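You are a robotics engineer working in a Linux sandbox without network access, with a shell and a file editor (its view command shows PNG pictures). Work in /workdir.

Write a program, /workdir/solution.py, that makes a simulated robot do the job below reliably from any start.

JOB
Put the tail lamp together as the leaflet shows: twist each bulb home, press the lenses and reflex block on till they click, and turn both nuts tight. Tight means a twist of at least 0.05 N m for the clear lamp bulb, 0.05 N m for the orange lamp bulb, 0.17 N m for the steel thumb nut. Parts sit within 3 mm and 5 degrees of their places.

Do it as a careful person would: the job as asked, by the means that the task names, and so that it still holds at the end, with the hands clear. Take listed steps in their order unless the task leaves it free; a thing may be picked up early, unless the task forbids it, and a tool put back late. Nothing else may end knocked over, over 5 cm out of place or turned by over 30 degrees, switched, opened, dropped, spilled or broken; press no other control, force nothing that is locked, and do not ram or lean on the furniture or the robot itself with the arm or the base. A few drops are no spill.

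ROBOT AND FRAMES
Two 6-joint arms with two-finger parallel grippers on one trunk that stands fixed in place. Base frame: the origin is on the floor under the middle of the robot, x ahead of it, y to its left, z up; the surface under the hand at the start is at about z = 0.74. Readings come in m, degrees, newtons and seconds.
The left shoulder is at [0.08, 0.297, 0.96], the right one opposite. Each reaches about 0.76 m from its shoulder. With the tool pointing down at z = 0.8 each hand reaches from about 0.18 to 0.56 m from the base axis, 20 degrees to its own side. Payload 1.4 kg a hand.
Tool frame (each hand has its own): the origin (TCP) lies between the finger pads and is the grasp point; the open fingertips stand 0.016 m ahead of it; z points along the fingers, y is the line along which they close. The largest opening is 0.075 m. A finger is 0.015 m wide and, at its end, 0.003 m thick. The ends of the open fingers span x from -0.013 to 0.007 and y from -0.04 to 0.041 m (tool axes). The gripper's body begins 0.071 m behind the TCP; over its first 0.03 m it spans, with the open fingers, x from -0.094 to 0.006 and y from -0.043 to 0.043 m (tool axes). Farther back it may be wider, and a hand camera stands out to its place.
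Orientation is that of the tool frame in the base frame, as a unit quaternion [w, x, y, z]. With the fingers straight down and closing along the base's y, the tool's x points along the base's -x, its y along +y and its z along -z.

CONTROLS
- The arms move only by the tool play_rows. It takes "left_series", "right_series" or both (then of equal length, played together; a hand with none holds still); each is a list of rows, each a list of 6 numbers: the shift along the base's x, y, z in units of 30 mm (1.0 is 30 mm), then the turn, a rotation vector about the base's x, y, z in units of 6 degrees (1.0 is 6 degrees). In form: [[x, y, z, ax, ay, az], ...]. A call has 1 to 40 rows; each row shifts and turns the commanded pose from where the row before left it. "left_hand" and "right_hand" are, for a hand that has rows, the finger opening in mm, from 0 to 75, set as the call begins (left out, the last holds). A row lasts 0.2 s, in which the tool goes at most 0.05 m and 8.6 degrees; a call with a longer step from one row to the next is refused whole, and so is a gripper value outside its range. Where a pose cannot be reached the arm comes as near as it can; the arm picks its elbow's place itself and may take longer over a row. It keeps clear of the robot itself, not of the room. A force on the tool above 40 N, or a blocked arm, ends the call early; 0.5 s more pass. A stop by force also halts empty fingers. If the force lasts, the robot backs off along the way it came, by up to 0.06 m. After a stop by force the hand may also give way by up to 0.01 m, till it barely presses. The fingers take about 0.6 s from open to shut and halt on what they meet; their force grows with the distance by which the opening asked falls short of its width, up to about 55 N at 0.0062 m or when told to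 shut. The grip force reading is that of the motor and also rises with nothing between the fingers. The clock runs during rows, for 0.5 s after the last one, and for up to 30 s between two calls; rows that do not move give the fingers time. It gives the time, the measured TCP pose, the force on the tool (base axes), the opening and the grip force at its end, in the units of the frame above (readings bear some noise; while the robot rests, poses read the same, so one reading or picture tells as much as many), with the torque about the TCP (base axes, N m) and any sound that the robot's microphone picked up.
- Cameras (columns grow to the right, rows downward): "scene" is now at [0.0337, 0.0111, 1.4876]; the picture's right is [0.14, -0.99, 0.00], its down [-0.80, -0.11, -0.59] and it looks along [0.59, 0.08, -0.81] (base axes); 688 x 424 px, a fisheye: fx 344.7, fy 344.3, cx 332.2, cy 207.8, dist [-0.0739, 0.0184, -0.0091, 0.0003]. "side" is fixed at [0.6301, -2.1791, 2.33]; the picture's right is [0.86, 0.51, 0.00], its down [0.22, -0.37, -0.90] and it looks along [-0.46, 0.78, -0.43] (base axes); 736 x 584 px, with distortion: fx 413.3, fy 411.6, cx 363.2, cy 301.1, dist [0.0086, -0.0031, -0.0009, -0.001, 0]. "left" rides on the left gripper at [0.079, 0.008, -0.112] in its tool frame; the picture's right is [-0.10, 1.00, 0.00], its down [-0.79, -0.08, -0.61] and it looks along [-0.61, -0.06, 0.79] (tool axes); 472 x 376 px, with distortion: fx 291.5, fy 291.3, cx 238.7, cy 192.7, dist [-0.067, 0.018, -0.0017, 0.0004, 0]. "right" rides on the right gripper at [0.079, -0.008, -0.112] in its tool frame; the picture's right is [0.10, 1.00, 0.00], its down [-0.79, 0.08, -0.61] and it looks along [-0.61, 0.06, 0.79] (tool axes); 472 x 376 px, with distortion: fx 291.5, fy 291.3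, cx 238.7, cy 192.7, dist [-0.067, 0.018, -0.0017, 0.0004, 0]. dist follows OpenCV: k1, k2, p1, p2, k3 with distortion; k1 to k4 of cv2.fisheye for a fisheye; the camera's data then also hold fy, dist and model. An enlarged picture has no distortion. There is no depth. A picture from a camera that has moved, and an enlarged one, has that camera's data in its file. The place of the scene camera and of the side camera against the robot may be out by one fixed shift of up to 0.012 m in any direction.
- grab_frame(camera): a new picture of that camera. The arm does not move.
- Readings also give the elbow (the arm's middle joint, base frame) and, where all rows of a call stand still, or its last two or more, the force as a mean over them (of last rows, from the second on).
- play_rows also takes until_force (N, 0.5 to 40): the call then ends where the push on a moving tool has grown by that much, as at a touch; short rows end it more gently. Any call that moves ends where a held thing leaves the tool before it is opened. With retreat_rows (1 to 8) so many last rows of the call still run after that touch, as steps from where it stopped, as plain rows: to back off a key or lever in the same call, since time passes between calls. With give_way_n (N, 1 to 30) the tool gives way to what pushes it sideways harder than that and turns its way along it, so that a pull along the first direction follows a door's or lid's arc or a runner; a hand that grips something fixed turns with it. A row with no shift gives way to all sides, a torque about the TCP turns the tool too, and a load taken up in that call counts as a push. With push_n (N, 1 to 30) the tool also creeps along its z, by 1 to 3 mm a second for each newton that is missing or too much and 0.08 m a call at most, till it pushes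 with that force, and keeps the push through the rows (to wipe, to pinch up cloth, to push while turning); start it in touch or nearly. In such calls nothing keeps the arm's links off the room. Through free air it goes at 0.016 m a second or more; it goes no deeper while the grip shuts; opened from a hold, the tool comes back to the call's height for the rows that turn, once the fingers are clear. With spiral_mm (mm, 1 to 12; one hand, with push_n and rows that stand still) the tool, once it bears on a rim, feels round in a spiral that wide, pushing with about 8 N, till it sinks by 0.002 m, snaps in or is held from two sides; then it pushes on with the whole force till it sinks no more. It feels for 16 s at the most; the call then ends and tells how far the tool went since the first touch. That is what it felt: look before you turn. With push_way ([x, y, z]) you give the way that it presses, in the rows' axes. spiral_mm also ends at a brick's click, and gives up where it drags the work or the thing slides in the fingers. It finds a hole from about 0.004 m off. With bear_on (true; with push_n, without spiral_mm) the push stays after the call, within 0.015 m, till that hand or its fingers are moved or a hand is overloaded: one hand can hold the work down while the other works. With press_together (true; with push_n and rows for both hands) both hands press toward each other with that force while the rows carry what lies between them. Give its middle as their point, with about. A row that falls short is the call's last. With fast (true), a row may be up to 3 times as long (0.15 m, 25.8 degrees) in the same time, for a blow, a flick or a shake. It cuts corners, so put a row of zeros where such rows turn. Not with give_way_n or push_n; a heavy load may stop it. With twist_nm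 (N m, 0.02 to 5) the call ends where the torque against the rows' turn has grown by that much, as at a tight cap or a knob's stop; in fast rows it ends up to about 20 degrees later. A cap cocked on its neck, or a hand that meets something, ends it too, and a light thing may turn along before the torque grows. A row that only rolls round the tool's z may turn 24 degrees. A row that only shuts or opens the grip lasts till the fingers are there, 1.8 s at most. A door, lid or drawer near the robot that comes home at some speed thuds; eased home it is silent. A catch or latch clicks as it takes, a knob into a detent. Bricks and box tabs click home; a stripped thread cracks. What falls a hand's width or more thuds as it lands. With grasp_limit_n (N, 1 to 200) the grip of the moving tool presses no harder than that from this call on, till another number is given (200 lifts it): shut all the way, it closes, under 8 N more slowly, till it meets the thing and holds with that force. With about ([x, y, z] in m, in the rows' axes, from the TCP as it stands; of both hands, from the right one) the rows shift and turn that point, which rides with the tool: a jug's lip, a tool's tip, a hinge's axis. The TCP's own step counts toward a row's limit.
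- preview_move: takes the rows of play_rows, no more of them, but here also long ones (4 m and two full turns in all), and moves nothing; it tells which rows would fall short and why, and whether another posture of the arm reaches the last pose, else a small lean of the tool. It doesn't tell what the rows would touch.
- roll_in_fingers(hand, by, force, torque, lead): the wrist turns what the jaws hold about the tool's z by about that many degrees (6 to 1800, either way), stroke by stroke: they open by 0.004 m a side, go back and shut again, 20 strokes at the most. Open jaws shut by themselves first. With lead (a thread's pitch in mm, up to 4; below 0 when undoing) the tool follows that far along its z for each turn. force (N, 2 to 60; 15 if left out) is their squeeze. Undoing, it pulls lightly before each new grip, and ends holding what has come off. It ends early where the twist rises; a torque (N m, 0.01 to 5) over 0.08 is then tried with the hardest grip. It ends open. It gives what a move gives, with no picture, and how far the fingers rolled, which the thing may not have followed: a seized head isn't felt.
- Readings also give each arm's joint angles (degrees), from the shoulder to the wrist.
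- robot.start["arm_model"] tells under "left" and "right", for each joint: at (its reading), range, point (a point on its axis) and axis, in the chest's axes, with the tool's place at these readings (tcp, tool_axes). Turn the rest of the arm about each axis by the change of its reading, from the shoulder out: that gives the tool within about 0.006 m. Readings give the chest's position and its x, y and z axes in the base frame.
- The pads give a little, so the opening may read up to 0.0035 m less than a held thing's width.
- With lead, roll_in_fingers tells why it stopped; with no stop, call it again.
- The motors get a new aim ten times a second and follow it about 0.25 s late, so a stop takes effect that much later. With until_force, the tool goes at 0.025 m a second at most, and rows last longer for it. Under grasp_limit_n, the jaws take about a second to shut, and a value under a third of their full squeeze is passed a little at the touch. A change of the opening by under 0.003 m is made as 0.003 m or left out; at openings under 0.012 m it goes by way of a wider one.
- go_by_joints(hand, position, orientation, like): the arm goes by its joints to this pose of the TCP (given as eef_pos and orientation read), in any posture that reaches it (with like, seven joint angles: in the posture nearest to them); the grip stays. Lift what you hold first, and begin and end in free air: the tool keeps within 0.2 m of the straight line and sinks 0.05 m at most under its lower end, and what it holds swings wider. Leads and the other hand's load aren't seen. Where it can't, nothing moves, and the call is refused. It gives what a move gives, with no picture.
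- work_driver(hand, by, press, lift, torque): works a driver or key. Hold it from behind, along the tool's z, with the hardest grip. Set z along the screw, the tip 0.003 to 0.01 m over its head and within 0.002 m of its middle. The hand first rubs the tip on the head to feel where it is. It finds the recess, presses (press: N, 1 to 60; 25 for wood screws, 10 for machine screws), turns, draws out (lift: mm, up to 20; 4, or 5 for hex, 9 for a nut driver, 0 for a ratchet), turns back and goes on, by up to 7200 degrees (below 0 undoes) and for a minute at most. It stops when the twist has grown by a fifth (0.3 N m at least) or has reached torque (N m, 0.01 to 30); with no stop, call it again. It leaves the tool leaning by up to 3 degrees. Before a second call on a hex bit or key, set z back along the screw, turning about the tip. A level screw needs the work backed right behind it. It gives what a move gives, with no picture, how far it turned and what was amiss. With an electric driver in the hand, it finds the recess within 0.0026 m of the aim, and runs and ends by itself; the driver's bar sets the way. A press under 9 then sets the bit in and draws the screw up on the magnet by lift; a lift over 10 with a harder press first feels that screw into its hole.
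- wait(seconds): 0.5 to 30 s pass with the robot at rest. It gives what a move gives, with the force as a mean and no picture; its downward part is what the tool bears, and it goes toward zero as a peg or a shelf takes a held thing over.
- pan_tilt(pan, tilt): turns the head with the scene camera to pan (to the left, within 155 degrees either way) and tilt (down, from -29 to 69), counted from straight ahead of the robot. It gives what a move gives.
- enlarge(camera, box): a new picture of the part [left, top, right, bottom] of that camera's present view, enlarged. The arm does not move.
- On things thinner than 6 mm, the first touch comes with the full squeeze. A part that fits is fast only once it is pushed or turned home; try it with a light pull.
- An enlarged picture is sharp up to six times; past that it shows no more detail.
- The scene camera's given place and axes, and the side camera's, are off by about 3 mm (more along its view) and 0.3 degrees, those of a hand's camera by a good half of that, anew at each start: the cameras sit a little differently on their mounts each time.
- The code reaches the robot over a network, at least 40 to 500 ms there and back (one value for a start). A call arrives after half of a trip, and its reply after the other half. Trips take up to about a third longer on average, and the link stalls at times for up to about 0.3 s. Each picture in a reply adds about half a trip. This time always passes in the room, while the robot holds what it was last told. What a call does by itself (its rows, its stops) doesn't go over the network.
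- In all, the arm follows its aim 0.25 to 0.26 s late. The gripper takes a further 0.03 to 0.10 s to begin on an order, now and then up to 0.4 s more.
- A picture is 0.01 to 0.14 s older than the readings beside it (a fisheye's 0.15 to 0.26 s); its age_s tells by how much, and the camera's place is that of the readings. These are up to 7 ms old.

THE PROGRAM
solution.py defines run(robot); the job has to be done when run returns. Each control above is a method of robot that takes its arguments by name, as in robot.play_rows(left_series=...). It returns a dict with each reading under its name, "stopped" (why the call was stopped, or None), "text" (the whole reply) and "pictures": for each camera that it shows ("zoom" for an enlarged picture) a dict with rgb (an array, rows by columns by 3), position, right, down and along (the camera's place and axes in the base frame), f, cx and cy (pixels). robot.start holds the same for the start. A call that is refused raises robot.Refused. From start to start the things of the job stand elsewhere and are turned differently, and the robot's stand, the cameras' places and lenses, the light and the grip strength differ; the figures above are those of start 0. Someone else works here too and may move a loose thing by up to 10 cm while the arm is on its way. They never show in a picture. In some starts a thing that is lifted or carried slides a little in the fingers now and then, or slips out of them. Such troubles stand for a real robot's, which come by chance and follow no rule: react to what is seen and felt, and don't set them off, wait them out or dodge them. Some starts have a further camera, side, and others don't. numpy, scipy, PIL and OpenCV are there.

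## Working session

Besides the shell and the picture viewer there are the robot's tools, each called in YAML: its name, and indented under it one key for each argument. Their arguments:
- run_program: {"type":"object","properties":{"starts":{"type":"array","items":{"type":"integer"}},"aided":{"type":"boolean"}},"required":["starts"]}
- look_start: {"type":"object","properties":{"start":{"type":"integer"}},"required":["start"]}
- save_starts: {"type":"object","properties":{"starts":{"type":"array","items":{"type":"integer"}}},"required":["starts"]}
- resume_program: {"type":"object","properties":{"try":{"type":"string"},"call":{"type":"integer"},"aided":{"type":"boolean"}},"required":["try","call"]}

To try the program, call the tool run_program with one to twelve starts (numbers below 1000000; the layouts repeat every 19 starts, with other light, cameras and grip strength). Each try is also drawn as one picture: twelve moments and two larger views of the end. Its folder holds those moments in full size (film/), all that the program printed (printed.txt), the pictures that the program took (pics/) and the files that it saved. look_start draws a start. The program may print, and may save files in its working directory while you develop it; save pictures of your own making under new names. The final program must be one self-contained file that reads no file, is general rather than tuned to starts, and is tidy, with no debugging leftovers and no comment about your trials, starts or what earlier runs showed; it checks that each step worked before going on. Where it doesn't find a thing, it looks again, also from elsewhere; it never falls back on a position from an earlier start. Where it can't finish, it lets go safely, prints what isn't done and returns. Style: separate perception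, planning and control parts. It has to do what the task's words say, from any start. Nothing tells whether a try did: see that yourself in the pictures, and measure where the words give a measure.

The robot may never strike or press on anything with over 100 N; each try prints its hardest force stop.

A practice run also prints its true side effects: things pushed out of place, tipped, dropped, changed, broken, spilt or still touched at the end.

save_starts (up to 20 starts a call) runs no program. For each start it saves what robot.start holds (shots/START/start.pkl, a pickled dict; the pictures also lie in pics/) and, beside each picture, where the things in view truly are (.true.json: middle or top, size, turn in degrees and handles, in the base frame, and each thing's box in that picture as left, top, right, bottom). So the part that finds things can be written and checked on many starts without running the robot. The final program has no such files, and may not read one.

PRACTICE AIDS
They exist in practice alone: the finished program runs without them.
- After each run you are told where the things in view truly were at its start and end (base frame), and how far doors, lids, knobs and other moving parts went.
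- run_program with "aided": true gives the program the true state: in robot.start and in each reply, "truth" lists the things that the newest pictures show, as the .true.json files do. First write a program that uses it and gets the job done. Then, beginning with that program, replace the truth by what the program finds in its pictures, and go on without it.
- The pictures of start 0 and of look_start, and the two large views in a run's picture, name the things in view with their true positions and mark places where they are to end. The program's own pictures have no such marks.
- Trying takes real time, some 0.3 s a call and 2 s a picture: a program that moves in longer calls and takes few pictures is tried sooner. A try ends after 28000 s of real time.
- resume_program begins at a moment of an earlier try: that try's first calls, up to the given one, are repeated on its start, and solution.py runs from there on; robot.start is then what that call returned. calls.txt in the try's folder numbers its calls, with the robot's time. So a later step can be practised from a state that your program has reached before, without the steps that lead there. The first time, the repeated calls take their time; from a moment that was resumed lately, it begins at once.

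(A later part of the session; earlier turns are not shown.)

```bash
cd /workdir && cat src/j_skills.py
```

```text
# =============================================================================
# Control: what one hand does, guided by its camera
# =============================================================================

GRIP_FORCE = {"reflector": 45, "bulb": 45, "lens": 45, "block": 45, "nut": 200, "rim": 200}
TIGHT_LAG = {"bulb": 1.7 * DEG, "nut": 2.8 * DEG}       # the wrist gives by a degree for 0.125 N m
THREAD_PITCH = 1 * MM
PRESS_FORCES, DRAG_FORCE = (1, 15, 22, 28, 34), 4.0
STIR_FORCE = {"reflector": 2.0, "bulb": 1.2, "lens": 2.0, "block": 2.0, "nut": 1.4, "rim": 2.0}


class Hand:
    """An arm with its camera. Each skill checks its outcome and raises a Mishap if that is amiss."""

    def __init__(self, link, bench, side):
        self.link, self.bench = link, bench
        self.arm = Arm(link, side)
        self.eye = HandEye(link, bench, self.arm)
        self.parked = False

    def travel(self, goal, opening=None):
        path = plan_path(self.bench, self.arm, goal, max(opening or 0, self.arm.opening))
        if path is None:
            raise Mishap(f"the {self.arm.side} hand has no free way")
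        self.parked = False
        self.arm.follow(path, opening=opening)

    def outstretched(self, bearing, reach, height, lean=0.0, aside=0.0):
        """A pose of the tool at some bearing and reach from the arm's root."""
        place = self.arm.kinematics.root * [1, 1, 0] + turn(EZ * bearing) @ [reach, 0, height]
        return leaning(place, bearing + aside, lean)

    def park(self):
        """Takes the arm out of the way of the other one and of the scene camera."""
        if not self.parked:
            self.travel(self.outstretched(88 * DEG * self.arm.mirror, 0.26, 0.98))
            self.parked = True

    def calibrate(self):
        """Learns where the camera and the tool truly are, from a few looks at the plate."""
        plate, mounted = self.bench.plate, False
        way = plate.position - self.arm.kinematics.root
        for reach, height, lean, aside in ((0.42, 0.93, 15, 0), (0.47, 0.89, 25, 25), (0.44, 0.88, 15, -25)):
            self.travel(self.outstretched(np.arctan2(way[1], way[0]), reach, height, lean * DEG, aside * DEG), WIDEST)
            mounted = mounted or self.eye.learn_mount()
            self.eye.locate(plate)

    def close_in(self, focus, local, heights, tolerance, spot=PAD):
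        """Comes down by these heights over a pose in the focus' frame till a spot of the tool is right above it."""
        arm = self.arm
        for height in heights:
            goal, tool = shifted(focus.frame @ local, EZ * height), arm.tool
            miss = carry(goal, spot) - carry(tool, spot)
            aligned = np.linalg.norm(difference(goal, tool)[1]) < 0.8 * DEG
            if aligned and np.linalg.norm(miss[:2]) < tolerance and abs(miss[2]) < 1.5 * MM + height / 20:
                return
            arm.creep(shifted(tool, miss) if aligned else goal)
            self.eye.locate(focus)

    def pick(self, hop):
        arm, thing = self.arm, hop.thing
        self.travel(shifted(thing.frame @ hop.take, EZ * 50 * MM), hop.opening)
        self.eye.locate(thing)
        self.close_in(thing, hop.take, np.array([28, 26, 24]) * MM, 2 * MM)
        self.close_in(thing, hop.take, np.array([1, 0, 0]) * MM, 1.2 * MM)
        arm.set_fingers(0, GRIP_FORCE[thing.kind])
        if abs(arm.opening + 1 * MM - hop.grasp.width) > 3 * MM:
            arm.set_fingers(hop.opening)
            raise Mishap(f"the fingers missed the {thing.kind}")
        grip = inverse(arm.tool) @ thing.frame
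        arm.held, arm.grip = thing, shifted(grip, -EY * carry(grip @ hop.take, PAD)[1])
        arm.rise(25 * MM)
        self.eye.inspect()

    def let_go(self, opening, frame):
        """Leaves the held part, which is then taken to lie at a frame."""
        arm, thing = self.arm, self.arm.held
        thing.frame, thing.doubt, arm.held = frame, 3 * MM, None
        arm.set_fingers(opening)
        arm.rise(40 * MM)

    def put_down(self, places):
        arm = self.arm
        frame, opening = self._plan_leave(places)
        goal = frame @ inverse(arm.grip)
        self.travel(shifted(goal, EZ * 25 * MM))
        arm.creep(shifted(goal, -EZ * 1.5 * MM))
        self.let_go(opening, frame)

    def _plan_leave(self, places):
        plan = plan_leave(self.bench, self.arm, places)
        if plan is None:
            raise Mishap(f"the {self.arm.held.kind} cannot be brought to its place with this grip")
        return plan

    def insert(self, seat):
        """Brings the held part down into a seat and leaves it there."""
        arm, thing, base, levels = self.arm, self.arm.held, self.bench.first(seat.base), seat.levels
        frame, opening = self._plan_leave([self.bench.place_of(seat)])
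        local = shifted(inverse(base.frame) @ frame, -EZ * levels.release)
        self.travel(shifted(base.frame @ local @ inverse(arm.grip), EZ * levels.entry))
        self.eye.locate(base)
        self.eye.inspect()
        self.close_in(base, local @ inverse(arm.grip), [levels.entry - 3 * MM], 3 * MM, arm.grip[:3, 3])
        for mouth in levels.mouths:
            self._pass_mouth(base, shifted(local, EZ * mouth))
        for beyond in np.array([2, 6, 12, 20]) * MM:
            miss = self._miss(base, shifted(local, EZ * levels.release))
            if miss[2] < 1.8 * MM:
                break
            goal = shifted(base.frame @ local, np.r_[miss[:2] / 2, levels.release - beyond]) @ inverse(arm.grip)
            arm.follow(straight(arm.tool, goal, 4 * MM))
            self.eye.locate(base)
        else:
            raise Mishap(f"the {thing.kind} sticks on its way down")
        arm.follow([arm.tool], pause=0)
        self.let_go(opening, shifted(base.frame @ local, EZ * levels.rest))

    def _miss(self, base, local):
        """How far the held part's foot is from a pose in the base's frame."""
        return (self.arm.tool @ self.arm.grip - base.frame @ local)[:3, 3]

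    def _pass_mouth(self, base, local):
        """Lines the held part up just above a mouth and works it in, anew till that succeeds."""
        arm = self.arm

        def inside():
            self.eye.locate(base)
            self.eye.inspect()
            miss = self._miss(base, local)
            return miss[2] < -2.6 * MM and np.linalg.norm(miss[:2]) < 4.5 * MM

        for _ in range(5):
            self.close_in(base, local @ inverse(arm.grip), np.array([5, 3.5, 2.5, 2]) * MM, 1 * MM, arm.grip[:3, 3])
            arm.creep(shifted(arm.tool, -self._miss(base, local) - EZ * 5.5 * MM), 3 * MM)
            if inside():
                return
            self._stir(base, local)
            if inside():
                return
            arm.rise(10 * MM)
            self.eye.locate(base)
        raise Mishap(f"the {arm.held.kind} does not go into its seat")

    def _stir(self, base, local):
        """Bears lightly on a mouth and feels round in growing circles till the part sinks or slides away."""
        arm = self.arm
        tool, foot = base.frame @ local @ inverse(arm.grip), arm.grip[:3, 3]
        angles = np.arange(10) * np.pi / 4
        for aside in np.geomspace(0.45, STIR_FORCE[arm.held.kind], 6):
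            angles += 10 * np.pi / 4
            arm.push(tool, foot, aside * np.column_stack([np.cos(angles), np.sin(angles), 0 * angles])
                     - (1.7 + aside) * EZ, pause=0)
            miss = self._miss(base, local)
            if miss[2] < -3.5 * MM or np.linalg.norm(miss[:2]) > 4 * MM:
                break
        else:
            arm.push(tool, foot, np.outer([3.5, 4.5, 5], -EZ))
        arm.push(tool, foot, np.outer([2], -EZ), pause=0)

    def withdraw(self):
        """Gets clear of the work after a mishap, and puts down what is held."""
        arm = self.arm
        if not arm.held and arm.squeezing:
            arm.set_fingers(arm.opening + 6 * MM)
        if arm.tool[2, 3] < TABLE + 0.1:
            arm.rise(40 * MM)
        if arm.held:
            self.put_down(free_places(self.bench, arm.held) or [arm.held.frame])

    def check_seated(self, seat, height):
        """Makes sure that the part in a seat stands straight, and no higher than this."""
        thing, plate = seat.thing, self.bench.plate
        local = inverse(plate.frame) @ thing.frame
        try:
            self.eye.locate(thing, spread(np.array([0.7, 0.7, 3]) * MM, np.array([2, 2, 0.5]) * DEG))
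            seen = inverse(plate.frame) @ thing.frame
        finally:
            thing.frame = plate.frame @ local
        if seen[2, 3] > height + 3 * MM or angle_between(seen[:3, 2], EZ) > 8 * DEG:
            raise Mishap(f"the {seat.name} does not sit as it should")

    def drag(self, drag):
        """Bears on a part with a fingertip and draws it along the table."""
        arm, thing = self.arm, drag.thing
        self.travel(shifted(thing.frame @ drag.take, EZ * 35 * MM), WIDEST)
        self.eye.locate(thing)
        self.close_in(thing, drag.take, np.array([10, 6, 5]) * MM, 2 * MM, drag.spot)
        start, bearing = thing.frame @ drag.take, -DRAG_FORCE * EZ
        path = straight(start, shifted(start, drag.pull), 4 * MM)
        arm.push(start, drag.spot, np.outer([0, 0.4, 0.7, 1], bearing), pause=0)
        self.bench.forget(thing)
        arm.push(np.array(path), drag.spot, [bearing + 0.5 * DRAG_FORCE * unit(drag.pull)] * len(path))
        arm.push(arm.tool, drag.spot, np.outer([0.7, 0.3, 0], bearing), pause=0)
        arm.rise(35 * MM)

    def press(self, tool):
        """Presses ever harder with the shut fingers at this pose; tells whether something clicked."""
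        arm, plate = self.arm, self.bench.plate
        local = inverse(plate.frame) @ tool
        self.travel(shifted(tool, EZ * 25 * MM), 0.0)
        self.eye.locate(plate)
        self.close_in(plate, local, np.array([6, 4]) * MM, 2 * MM, FINGERTIP)
        arm.creep(shifted(plate.frame @ local, -EZ * 3 * MM), 4 * MM)
        for forces in itertools.pairwise(PRESS_FORCES):
            arm.push(arm.tool, FINGERTIP, np.outer(np.linspace(*forces, 5)[1:], -EZ), pause=3)
            if clicked := self.link.has_heard("snap"):
                break
        arm.push(arm.tool, FINGERTIP, np.outer([10, 5, 2, 0], -EZ))
        arm.rise(30 * MM)
        return clicked

    def twist(self, seat, stroke, most):
        """Turns a seated part clockwise, stroke by stroke, till it is tight."""
        arm, thing, plate, total = self.arm, seat.thing, self.bench.plate, 0.0

        def arc(start, end, lift=0.0):
            bearings = np.linspace(start, end, int(abs(end - start) / (7.5 * DEG)) + 2)[1:]
            return [shifted(twisting_tool(thing, bearing, stroke.lean), EZ * lift) for bearing in bearings]

        self.travel(arc(stroke.start, stroke.start, 40 * MM)[0], stroke.opening)
        self.eye.locate(plate)
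        self.close_in(plate, inverse(plate.frame) @ arc(stroke.start, stroke.start)[0], [22 * MM, 20 * MM], 1.5 * MM)
        tight = False
        while not tight and total < most:
            if total:
                arm.follow(arc(stroke.end, stroke.start, 2 * MM))
                self.eye.locate(plate)
            self.close_in(plate, inverse(plate.frame) @ arc(stroke.start, stroke.start)[0], [1 * MM] * 2, 2 * MM)
            arm.creep(arc(stroke.start, stroke.start)[0])
            arm.set_fingers(0, GRIP_FORCE[thing.kind])
            if arm.opening < 15 * MM:
                raise Mishap(f"the fingers missed the {seat.name}")
            tight, angle = self._stroke(arc, stroke, TIGHT_LAG[thing.kind])
            arm.set_fingers(stroke.opening)
            total += max(angle, 5 * DEG)
            room = thing.position[2] - TABLE - seat.levels.home
            thing.frame = shifted(thing.frame, -EZ * (room if tight else min(room, THREAD_PITCH * angle / 2 / np.pi)))
        arm.rise(35 * MM)
        if not tight:
            raise Mishap(f"the {seat.name} does not get tight")

    def _stroke(self, arc, stroke, tight_lag):
        """Turns the gripped part freely, and by small steps where it resists. Tells if it is tight, and the angle."""
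        arm, bearing, small_steps = self.arm, stroke.start, 0
        while bearing > stroke.end + 1e-6:
            if small_steps:
                goal = max(bearing - 2.5 * DEG, stroke.end)
                arm.follow(arc(bearing, goal, -1 * MM), pause=2)
                bearing, small_steps = goal, small_steps - 1
            elif arm.follow(arc(bearing, stroke.end, -1 * MM), twist_nm=0.12):
                bearing, small_steps = bearing + wrap(heading(arm.tool) + np.pi - bearing), 8
            else:
                bearing = stroke.end
            if arm.lag > tight_lag:
                return True, stroke.start - bearing
        return False, stroke.start - bearing
```

```bash
cd /workdir && cat src/a_geometry.py src/b_shapes.py src/c_parts.py
```

```text
import functools
import itertools
from dataclasses import dataclass, replace

import cv2
import numpy as np
from scipy import ndimage
from scipy.spatial import ConvexHull
from scipy.spatial.transform import Rotation

# =============================================================================
# Geometry: poses are 4 x 4 matrices, lengths are in metres, angles in radians
# =============================================================================

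MM = 0.001
DEG = np.pi / 180
EX, EY, EZ = np.eye(3)
SIDES = ("left", "right")
TABLE = 0.74
DOWN = np.diag([-1.0, 1.0, -1.0])       # the tool with its fingers straight down


def unit(vector):
    return np.asarray(vector, float) / max(np.linalg.norm(vector), 1e-12)


def turn(vector):
    """Rotation matrix of a rotation vector."""
    return cv2.Rodrigues(np.asarray(vector, float))[0]


def turn_vector(matrix):
    return Rotation.from_matrix(matrix).as_rotvec()


def pose(position=(0, 0, 0), rotation=None):
    result = np.eye(4)
    result[:3, 3] = position
    if rotation is not None:
        result[:3, :3] = rotation
    return result


def inverse(frame):
    return pose(-frame[:3, :3].T @ frame[:3, 3], frame[:3, :3].T)


def carry(frame, points):
    """Points of a frame, given in that frame's parent."""
    return np.asarray(points, float) @ frame[:3, :3].T + frame[:3, 3]


def shifted(frame, shift):
    return pose(frame[:3, 3] + shift, frame[:3, :3])


def turned(frame, vector, centre=None):
    """The frame turned by a rotation vector about a point (by default its origin)."""
    centre = frame[:3, 3] if centre is None else centre
    rotation = turn(vector)
    return pose(centre + rotation @ (frame[:3, 3] - centre), rotation @ frame[:3, :3])


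def difference(goal, frame):
    """Shift and rotation vector that lead from a frame to a goal."""
    return goal[:3, 3] - frame[:3, 3], turn_vector(goal[:3, :3] @ frame[:3, :3].T)


def straight(start, end, stride):
    """Poses on the way from one pose to another, no farther apart than a stride; the start is left out."""
    shift, angle = difference(end, start)
    count = int(max(np.linalg.norm(shift) / stride, np.linalg.norm(angle) / (6 * DEG))) + 1
    return [turned(shifted(start, shift * share), angle * share) for share in np.arange(1, count + 1) / count]


def heading(frame):
    return np.arctan2(frame[1, 0], frame[0, 0])


def wrap(angle, period=2 * np.pi):
    return (angle + period / 2) % period - period / 2


def angle_between(first, second):
    return np.arccos(np.clip(unit(first) @ unit(second), -1, 1))


class Kinematics:
    """Closed-form model of an arm. Joints: yaw, shoulder, elbow, pitch, swing, roll."""

    OUTSET, UPPER, FORE, WRIST = 0.02, 0.264, 0.25225, 0.074
    FORE_BEND = -13.76 * DEG
    TOOL = np.array([0.044, 0.0, 0.1663])
    LOW = np.array([-140.0, -86, 12, -87, -86, -116]) * DEG
    HIGH = np.array([140.0, 116, 172, 87, 86, 116]) * DEG

    def __init__(self, side):
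        self.mirror = 1.0 if side == "left" else -1.0
        self.root = np.array([0.06, 0.3 * self.mirror, 0.96])

    def within_limits(self, joints, margin):
        return np.clip(joints, self.LOW + margin, self.HIGH - margin)

    def chain(self, joints):
        """Tool pose, and a point and the axis of each joint."""
        yaw, shoulder, elbow, pitch, swing, roll = joints
        out = np.array([np.cos(yaw), np.sin(yaw), 0.0])
        across = np.array([-out[1], out[0], 0.0])

        def ray(angle):
            return np.sin(angle) * out + np.cos(angle) * EZ

        lead = ray(shoulder + elbow + pitch)
        hinge = ray(shoulder + elbow + pitch + np.pi / 2)
        points = np.cumsum([self.root, self.OUTSET * out, self.UPPER * ray(shoulder),
                            self.FORE * ray(shoulder + elbow + self.FORE_BEND),
                            self.WRIST * lead, np.zeros(3)], axis=0)
        z = np.cos(swing) * lead + np.sin(swing) * across
        level = np.cos(swing) * across - np.sin(swing) * lead
        rotation = np.stack([np.cos(roll) * hinge + np.sin(roll) * level,
                             np.cos(roll) * level - np.sin(roll) * hinge, z], axis=1)
        axes = np.array([EZ, across, across, across, -hinge, z])
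        return pose(points[5] + rotation @ self.TOOL, rotation), points, axes

    def forward(self, joints):
        return self.chain(joints)[0]

    def jacobian(self, joints):
        tool, points, axes = self.chain(joints)
        return np.hstack([np.cross(axes, tool[:3, 3] - points), axes]).T

    def solve(self, tools, offsets=0.0):
        """Joints for one pose or a stack of poses, and their room to the limits (below 0: unreachable).

        offsets tells by how much the joints stand beyond their readings."""
        rotation = tools[..., :3, :3]
        x, z = rotation[..., 0], rotation[..., 2]
        wrist = tools[..., :3, 3] - rotation @ self.TOOL - self.root
        yaw = np.arctan2(wrist[..., 1], wrist[..., 0])
        cos, sin = np.cos(yaw), np.sin(yaw)
        swing = np.arcsin(np.clip(z[..., 1] * cos - z[..., 0] * sin, -1, 1))
        lead = np.arctan2(z[..., 0] * cos + z[..., 1] * sin, z[..., 2]) % (2 * np.pi)
        hinge = np.stack([np.cos(lead) * cos, np.cos(lead) * sin, -np.sin(lead)], axis=-1)
        roll = np.arctan2(-np.sum(rotation[..., 1] * hinge, -1), np.sum(x * hinge, -1))
        out = np.hypot(wrist[..., 0], wrist[..., 1]) - self.OUTSET - self.WRIST * np.sin(lead)
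        up = wrist[..., 2] - self.WRIST * np.cos(lead)
        span = np.hypot(out, up)
        bend = np.arccos(np.clip((span ** 2 - self.UPPER ** 2 - self.FORE ** 2)
                                 / (2 * self.UPPER * self.FORE), -1, 1))
        shoulder = np.arctan2(out, up) - np.arctan2(self.FORE * np.sin(bend),
                                                    self.UPPER + self.FORE * np.cos(bend))
        elbow = bend - self.FORE_BEND
        joints = np.stack([yaw, shoulder, elbow, lead - shoulder - elbow, swing, roll], axis=-1)
        room = np.minimum(joints - offsets - self.LOW, self.HIGH - joints + offsets).min(axis=-1)
        stretch = np.minimum(self.UPPER + self.FORE - span, 0) * 10
        return joints, np.minimum(room, (bend - 20 * DEG) / 2 + stretch)
# =============================================================================
# Shapes: edges for the cameras, convex solids for hiding and for collisions.
# Shapes are drawn in millimetres and kept in metres.
# =============================================================================


def passes_ball(eye, points, middle, radius):
    """Whether the line of sight to each point touches a ball."""
    rays, middle = points - eye, middle - eye
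    lengths, along = np.einsum("ij,ij->i", rays, rays), rays @ middle
    share = np.minimum(np.maximum(along / lengths, 0), 1)
    return share * (share * lengths - 2 * along) + middle @ middle < radius ** 2


class Solid:
    """A convex body. One with an open top can be looked into from above, one of glass from anywhere."""

    def __init__(self, corners, open_top=False, glass=False):
        hull = ConvexHull(np.asarray(corners, float) * MM)
        self.corners = hull.points[hull.vertices]
        self.triangles = hull.points[hull.simplices]
        planes = np.unique(hull.equations.round(7), axis=0)
        self.normals, self.offsets = planes[:, :3], planes[:, 3]
        self.middle = (self.corners.min(0) + self.corners.max(0)) / 2
        self.radius = np.linalg.norm(self.corners - self.middle, axis=1).max()
        self.open_top, self.glass = open_top, glass

    def hides(self, eye, points, swell):
        """Whether the body, swollen by so much, lies between the eye and each point."""
        hidden = np.zeros(len(points), bool)
        near = passes_ball(eye, points, self.middle, self.radius + 2 * abs(swell))
        if not near.any() or (self.glass and swell < 0):
            return hidden
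        start = points[near] @ self.normals.T + self.offsets - swell
        slope = eye @ self.normals.T + self.offsets - swell - start
        cross = -start / np.where(slope == 0, 1e-12, slope)
        leaving = np.where(slope >= 0, cross, 1.0)
        entry = np.where(slope < 0, cross, 0.0).max(1).clip(0)
        blocked = entry < leaving.min(1)
        if self.open_top:
            blocked &= ~((entry == 0) & (self.normals[leaving.argmin(1), 2] > 0.99))
        hidden[near] = blocked
        return hidden

    def surface(self, spacing):
        """Points spread over the body's skin."""
        points = []
        for a, b, c in self.triangles:
            count = int(max(np.linalg.norm(b - a), np.linalg.norm(c - a)) / spacing * 2) + 1
            u, v = np.triu_indices(count + 1)
            points.append(a + np.outer(u / count, b - a) + np.outer(1 - v / count, c - a))
        points = np.vstack([self.corners] + points)
        first = np.unique(np.round(points / spacing), axis=0, return_index=True)[1]
        return np.vstack([self.corners, points[first[first >= len(self.corners)]]])


def box_corners(x, y, z):
    return list(itertools.product(x, y, z))


def round_corners(profile, x=0.0, count=12):
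    """Corners of a body of revolution about an upright axis; the profile lists (radius, height)."""
    angles = np.arange(count) * 2 * np.pi / count
    return [(x + r * np.cos(a), r * np.sin(a), z) for r, z in profile for a in angles]


class Shape:
    """Edges, outlines and solids of a rigid thing."""

    def __init__(self):
        self.edges = np.zeros((0, 15))      # middle, tangent, two face normals, fillet, weight, length
        self.profiles = np.zeros((0, 7))    # x, radius, height, outward and upward normal, weight, length
        self.domes = []
        self.solids = []

    def corners(self):
        return np.vstack([solid.corners for solid in self.solids])

    def middle(self):
        return (self.corners.min(0) + self.corners.max(0)) / 2

    def radius(self):
        return np.linalg.norm(self.corners - self.middle, axis=1).max()

    def _add_edges(self, points, tangents, first, second, fillet, weight, step):
        tangents, first, second = (np.broadcast_to(v, points.shape) for v in (tangents, first, second))
        middles = (points - fillet * (first + second)) * MM
        extras = np.tile([fillet * MM, weight, step * MM], (len(points), 1))
        self.edges = np.vstack([self.edges, np.hstack([middles, tangents, first, second, extras])])

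    def line(self, start, end, first, second, fillet=0.0, weight=1.0, trim=1.5):
        """A straight edge between two faces with these normals."""
        start, way = np.asarray(start, float), np.subtract(end, start)
        lengths = np.arange(trim, np.linalg.norm(way) - trim, 1.0)
        self._add_edges(start + np.outer(lengths, unit(way)), unit(way), first, second, fillet, weight, 1.0)

    def ring(self, x, radius, height, outward=1.0, upward=1.0, fillet=0.0, weight=1.0):
        """A level round edge between a flat face and a wall; with outward 0 it is a mark on the face."""
        count = max(int(8 * radius), 40)
        angles = np.arange(count) * 2 * np.pi / count
        out = np.stack([np.cos(angles), np.sin(angles), 0 * angles], axis=1)
        self._add_edges(out * radius + [x, 0, height], np.cross(EZ, out), upward * EZ,
                        outward * out if outward else upward * EZ, fillet, weight, 2 * np.pi * radius / count)

    def rectangle(self, x, half_x, half_y, height, outward=1.0, upward=1.0, **style):
        """Four level edges between a flat face and walls."""
        for normal, out, along in ((EX, half_x, half_y), (-EX, half_x, half_y),
                                   (EY, half_y, half_x), (-EY, half_y, half_x)):
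            middle, way = normal * out + [x, 0, height], np.cross(EZ, normal) * along
            self.line(middle - way, middle + way, upward * EZ, outward * normal, **style)

    def block(self, x, half_x, half_y, bottom, top, fillet=0.0, weight=1.0, foot=0.4):
        """An upright box; foot weighs its lower edges."""
        self.rectangle(x, half_x, half_y, top, fillet=fillet, weight=weight)
        self.rectangle(x, half_x, half_y, bottom, upward=-1.0, weight=weight * foot)
        for a, b in itertools.product((-1, 1), repeat=2):
            self.line((x + a * half_x, b * half_y, bottom), (x + a * half_x, b * half_y, top),
                      a * EX, b * EY, fillet, weight)
        self.solids.append(Solid(box_corners((x - half_x, x + half_x), (-half_y, half_y), (bottom, top))))

    def lathe(self, x, profile, weight=1.0):
        """A smooth body of revolution; the profile lists (radius, height) from below."""
        for start, end in zip(profile, profile[1:]):
            way = np.subtract(end, start)
            for length in np.arange(0.4, np.linalg.norm(way), 0.8):
                r, z = (start + unit(way) * length) * MM
                self.profiles = np.vstack([self.profiles, [x * MM, r, z, unit(way)[1], -unit(way)[0],
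                                                           weight, 0.8 * MM]])
        self.solids.append(Solid(round_corners(profile, x, 10)))

    def dome(self, height, radius, rise, bottom):
        """The part above some level of an upright ellipsoid."""
        self.domes.append((EZ * height * MM, np.array([radius, radius, rise]) * MM, bottom * MM))

    def contours(self, eye):
        """What an eye sees: points, normals of their planes of sight, weights and lengths."""
        middle, tangent, first, second = (self.edges[:, i:i + 3] for i in (0, 3, 6, 9))
        fillet, weight, length = self.edges[:, 12:].T
        sight = eye - middle
        sight /= np.linalg.norm(sight, axis=1, keepdims=True)
        facing = (np.sum(first * sight, 1) > 0.03).astype(int) + (np.sum(second * sight, 1) > 0.03)
        normal = np.cross(tangent, sight)
        sine = np.linalg.norm(normal, axis=1) + 1e-9
        normal *= (np.where(np.sum(normal * (first + second), 1) < 0, -1, 1) / sine)[:, None]
        points = middle + fillet[:, None] * np.where(facing[:, None] == 1, normal, (first + second) * 0.707)
        weight = weight * np.where((facing == 2) & (fillet > 0), 0.5, 1.0)
        rows = [np.column_stack([points, normal, weight, length * sine])[facing > 0]]

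        x, radius, height, outward, upward, weight, length = self.profiles.T
        cosine = (outward * radius - upward * (eye[2] - height)) / (outward * np.hypot(eye[0] - x, eye[1]) + 1e-12)
        for side in (-1, 1):
            angle = np.arctan2(eye[1], eye[0] - x) + side * np.arccos(np.clip(cosine, -1, 1))
            cos, sin = np.cos(angle), np.sin(angle)
            rows.append(np.column_stack([x + radius * cos, radius * sin, height, outward * cos, outward * sin,
                                         upward, weight, length])[np.abs(cosine) < 1])
        for middle, radii, bottom in self.domes:
            sight = (eye - middle) / radii
            across = unit(np.cross(sight, [0.48, 0.6, 0.64]))
            angles = np.arange(100) * 2 * np.pi / 100
            circle = np.outer(np.cos(angles), across) + np.outer(np.sin(angles), np.cross(unit(sight), across))
            ball = sight / (sight @ sight) + circle * np.sqrt(max(1 - 1 / (sight @ sight), 0))
            points, normal = middle + ball * radii, ball / radii
            normal /= np.linalg.norm(normal, axis=1, keepdims=True)
            extras = np.tile([1.0, radii[0] * angles[1]], (len(angles), 1))
            rows.append(np.hstack([points, normal, extras])[points[:, 2] > bottom])
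        rows = np.vstack(rows)
        return rows[:, :3], rows[:, 3:6], rows[:, 6], rows[:, 7]


@dataclass(eq=False)
class Thing:
    """A shape at a place."""
    kind: str
    shape: Shape
    frame: np.ndarray
    swell: float = 1 * MM       # how much wider it may be than drawn, for what it hides
    colour: str = "grey"
    doubt: float = 1 * MM       # how far it may be from this place

    @property
    def position(self):
        return self.frame[:3, 3]

    @property
    def middle(self):
        return carry(self.frame, self.shape.middle)

    @property
    def corners(self):
        return carry(self.frame, self.shape.corners)

    def at(self, frame):
        return replace(self, frame=frame)

    def hides(self, eye, points, swell, among=True):
        hidden = among & passes_ball(eye, points, self.middle, self.shape.radius + 2 * abs(swell))
        if hidden.any():
            back = inverse(self.frame)
            eye, points = carry(back, eye), carry(back, points[hidden])
            hidden[hidden] = np.any([solid.hides(eye, points, swell) for solid in self.shape.solids], axis=0)
        return hidden
# The lamp, in millimetres. The plate's x runs from the STOP bay to the reflex block.
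BAYS = (-112.0, -48.0, 16.0, 80.0)      # STOP, TURN, BACK, TAIL
BLOCK_BAY = 127.0
STUDS = (-168.3, 168.3)
PLATE_TOP, BOSS_TOP, SOCKET_TOP, STUD_TOP = 11.6, 16.8, 32.1, 37.0
REFLECTOR_FOOT, BULB_FOOT = 17.6, 20.0
RIM_TOP = 11.5
GLASS_MIDDLE = 34.3
BULB_TILT = 80      # degrees from upright, as a bulb lies on the table
RACK_HOLES, RACK_FLOOR, RACK_TOP = (-66.0, -22.0, 22.0, 66.0), 4.0, 13.3

# Spots of the fingers in tool axes: where they hold a part, and where they press on one.
PAD = np.array([-1.0, 0, 7.0]) * MM
FINGERTIP = np.array([4.0, 0, 16.0]) * MM


def plate_shape():
    shape = Shape()
    shape.block(0, 183.0, 38.75, 4.0, PLATE_TOP, fillet=1.0, foot=0.2)
    shape.rectangle(0, 183.7, 39.5, 0, upward=-1.0, weight=0.4)
    shape.solids = [Solid(box_corners((-183, 183), (-38.75, 38.75), (0, PLATE_TOP)))]
    for x in BAYS:
        shape.block(x, 26.1, 26.1, PLATE_TOP, BOSS_TOP, fillet=1.0, foot=1.0)
        shape.lathe(x, [(10.1, BOSS_TOP), (10.1, SOCKET_TOP)], weight=0.4)
        shape.ring(x, 10.1, SOCKET_TOP, fillet=0.3, weight=0.6)
        shape.ring(x, 7.7, SOCKET_TOP, outward=-1.0, fillet=0.3, weight=1.5)
    shape.block(BLOCK_BAY, 9.15, 26.1, PLATE_TOP, BOSS_TOP, fillet=1.0, foot=1.0)
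    for x in STUDS:
        shape.lathe(x, [(2.4, PLATE_TOP), (2.4, STUD_TOP)], weight=0.5)
    return shape


def rim_shape():
    shape = Shape()
    shape.rectangle(0, 182.8, 38.75, RIM_TOP, fillet=0.7, trim=6)
    shape.rectangle(0, 182.8, 38.75, 0, upward=-1.0, weight=0.4, trim=6)
    windows = [(x, 29.9) for x in BAYS] + [(BLOCK_BAY, 12.9)]
    for x, half in windows:
        shape.rectangle(x, half, 29.9, RIM_TOP, outward=-1.0, fillet=0.7)
        shape.rectangle(x, half, 29.9, 0, outward=-1.0, upward=-1.0, weight=0.4)
    for x in STUDS:
        shape.ring(x, 3.4, RIM_TOP, outward=-1.0)
    ends = [-183] + [x + side * half for x, half in windows for side in (-1, 1)] + [183]
    shape.solids += [Solid(box_corners(x, (-39, 39), (0, RIM_TOP))) for x in zip(ends[::2], ends[1::2])]
    shape.solids += [Solid(box_corners((-183, 183), (30 * side, 39 * side), (0, RIM_TOP))) for side in (-1, 1)]
    return shape


def reflector_shape():
    shape = Shape()
    shape.ring(0, 24.75, 22.6)
    shape.ring(0, 23.45, 22.6, outward=0, weight=0.5)
    shape.ring(0, 10.7, 6.1, outward=0, weight=1.5)
    shape.ring(0, 24.75, 13.6, upward=-1.0)
    shape.ring(0, 13.85, 4.8, upward=-1.0, weight=0.5)
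    shape.ring(0, 13.85, -0.35, upward=-1.0)
    shape.lathe(0, [(13.85, 0), (13.85, 4.8)])
    shape.solids.append(Solid(round_corners([(13.85, 4.8), (24.9, 13.6), (24.9, 22.6)], count=16), open_top=True))
    return shape


def bulb_shape():
    shape = Shape()
    shape.lathe(0, [(7.35, 0), (7.35, 17.8)])
    shape.ring(0, 7.35, 0, upward=-1.0, fillet=0.8)
    shape.ring(0, 7.35, 17.8)
    neck = [(7.35, 17.8), (11.45, 28.8)]
    shape.lathe(0, neck)
    shape.dome(GLASS_MIDDLE, 12.5, 13.6, 28.8)
    dome = [(12.5 * np.cos(a), GLASS_MIDDLE + 13.6 * np.sin(a)) for a in np.linspace(0, 1.5, 5)]
    shape.solids[-1] = Solid(round_corners(neck + dome), glass=True)
    return shape


def nut_shape():
    shape = Shape()
    for height, upward in ((15.6, 1.0), (0.0, -1.0)):
        shape.ring(0, 10.4, height, upward=upward, weight=1.0 if height else 0.2)
        shape.ring(0, 3.2, height, outward=0, upward=upward, weight=2.0)
    shape.lathe(0, [(10.4, 0), (10.4, 15.6)], weight=0.3)
    return shape


def box_shape(half_x, half_y, top):
    shape = Shape()
    shape.block(0, half_x, half_y, 0, top, fillet=1.0)
    return shape


def rack_shape():
    shape = Shape()
    shape.block(0, 85.0, 14.7, 0, RACK_TOP)
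    for x in RACK_HOLES:
        shape.ring(x, 8.15, RACK_TOP, outward=-1.0, weight=1.5)
    shape.solids += [Solid(box_corners((85 * side, 95 * side), (-15, 15), (0, 4))) for side in (-1, 1)]
    return shape


def bare_shape(*bodies):
    shape = Shape()
    shape.solids += [Solid(corners) for corners in bodies]
    return shape


def finger_shape(side):
    """A finger in tool axes, with its pad at y = 0."""
    cuts = [(16, -4, 3), (6, -14, 5.5), (-9, -30, 9.5), (-37, -60, 18.5), (-57, -96, 25), (-71, -96, 25)]
    return bare_shape(*([corner for z, x, y in pair for corner in box_corners((x, 6.5), (0, side * y), (z,))]
                        for pair in zip(cuts, cuts[1:])))


def open_fingers_shape():
    """The outline of the wide open fingers, as their own camera sees it."""
    shape = bare_shape(box_corners((-45, -44), (-60, 60), (-37, -36)))
    cuts = [(14, -5.6, 3.1), (8, -11.1, 4.2), (0, -17.7, 5.6), (-10, -23.7, 7.3), (-22, -31.5, 12.1), (-37, -42.1, 18.5)]
    for side, pair in itertools.product((-1, 1), zip(cuts, cuts[1:])):
        shape.line(*[(x, side * 37.5, z) for z, x, _ in pair], -side * EY, EZ, trim=0.5)
        shape.line(*[(6.5, side * (37.5 + y), z) for z, _, y in pair], EX, EZ, trim=0.5)
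    return shape


def palm_shape():
    return bare_shape(box_corners((-98, 7), (-46, 46), (-95, -60)), round_corners([(31, -95), (36, -200)], -44))


def boom_shape(mirror):
    """The hand's camera on its boom."""
    camera = carry(pose((87, 8 * mirror, -122), turn(-EY * 37.5 * DEG)), box_corners(*[(-12, 12)] * 3))
    return bare_shape(box_corners((-20, 80), (8 * mirror - 7, 8 * mirror + 7), (-128, -116)), camera)


SHAPES = {"plate": plate_shape(), "rim": rim_shape(), "rack": rack_shape(), "reflector": reflector_shape(),
          "bulb": bulb_shape(), "nut": nut_shape(), "lens": box_shape(28.8, 28.8, 57.7),
          "block": box_shape(11.8, 28.8, 26.0)}
SYMMETRY = {"plate": 1, "rim": 1, "block": 2, "lens": 4, "reflector": 36, "bulb": 36, "nut": 36}
FINGERS = {side: finger_shape(side) for side in (-1, 1)}
OPEN_FINGERS = open_fingers_shape()
PALM = palm_shape()
BOOMS = {mirror: boom_shape(mirror) for mirror in (-1, 1)}


def resting(shape, rotation, place=(0, 0)):
    """The pose of a shape so turned that lies on the table with its middle over a place."""
    middle, lowest = rotation @ shape.middle, (shape.corners @ rotation[2]).min()
    return pose((place[0] - middle[0], place[1] - middle[1], TABLE - lowest), rotation)


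def spins(kind):
    """The turns about its own axis that leave a part as it was."""
    return np.array([pose(rotation=turn(EZ * 2 * np.pi * step / SYMMETRY[kind])) for step in range(SYMMETRY[kind])])
```

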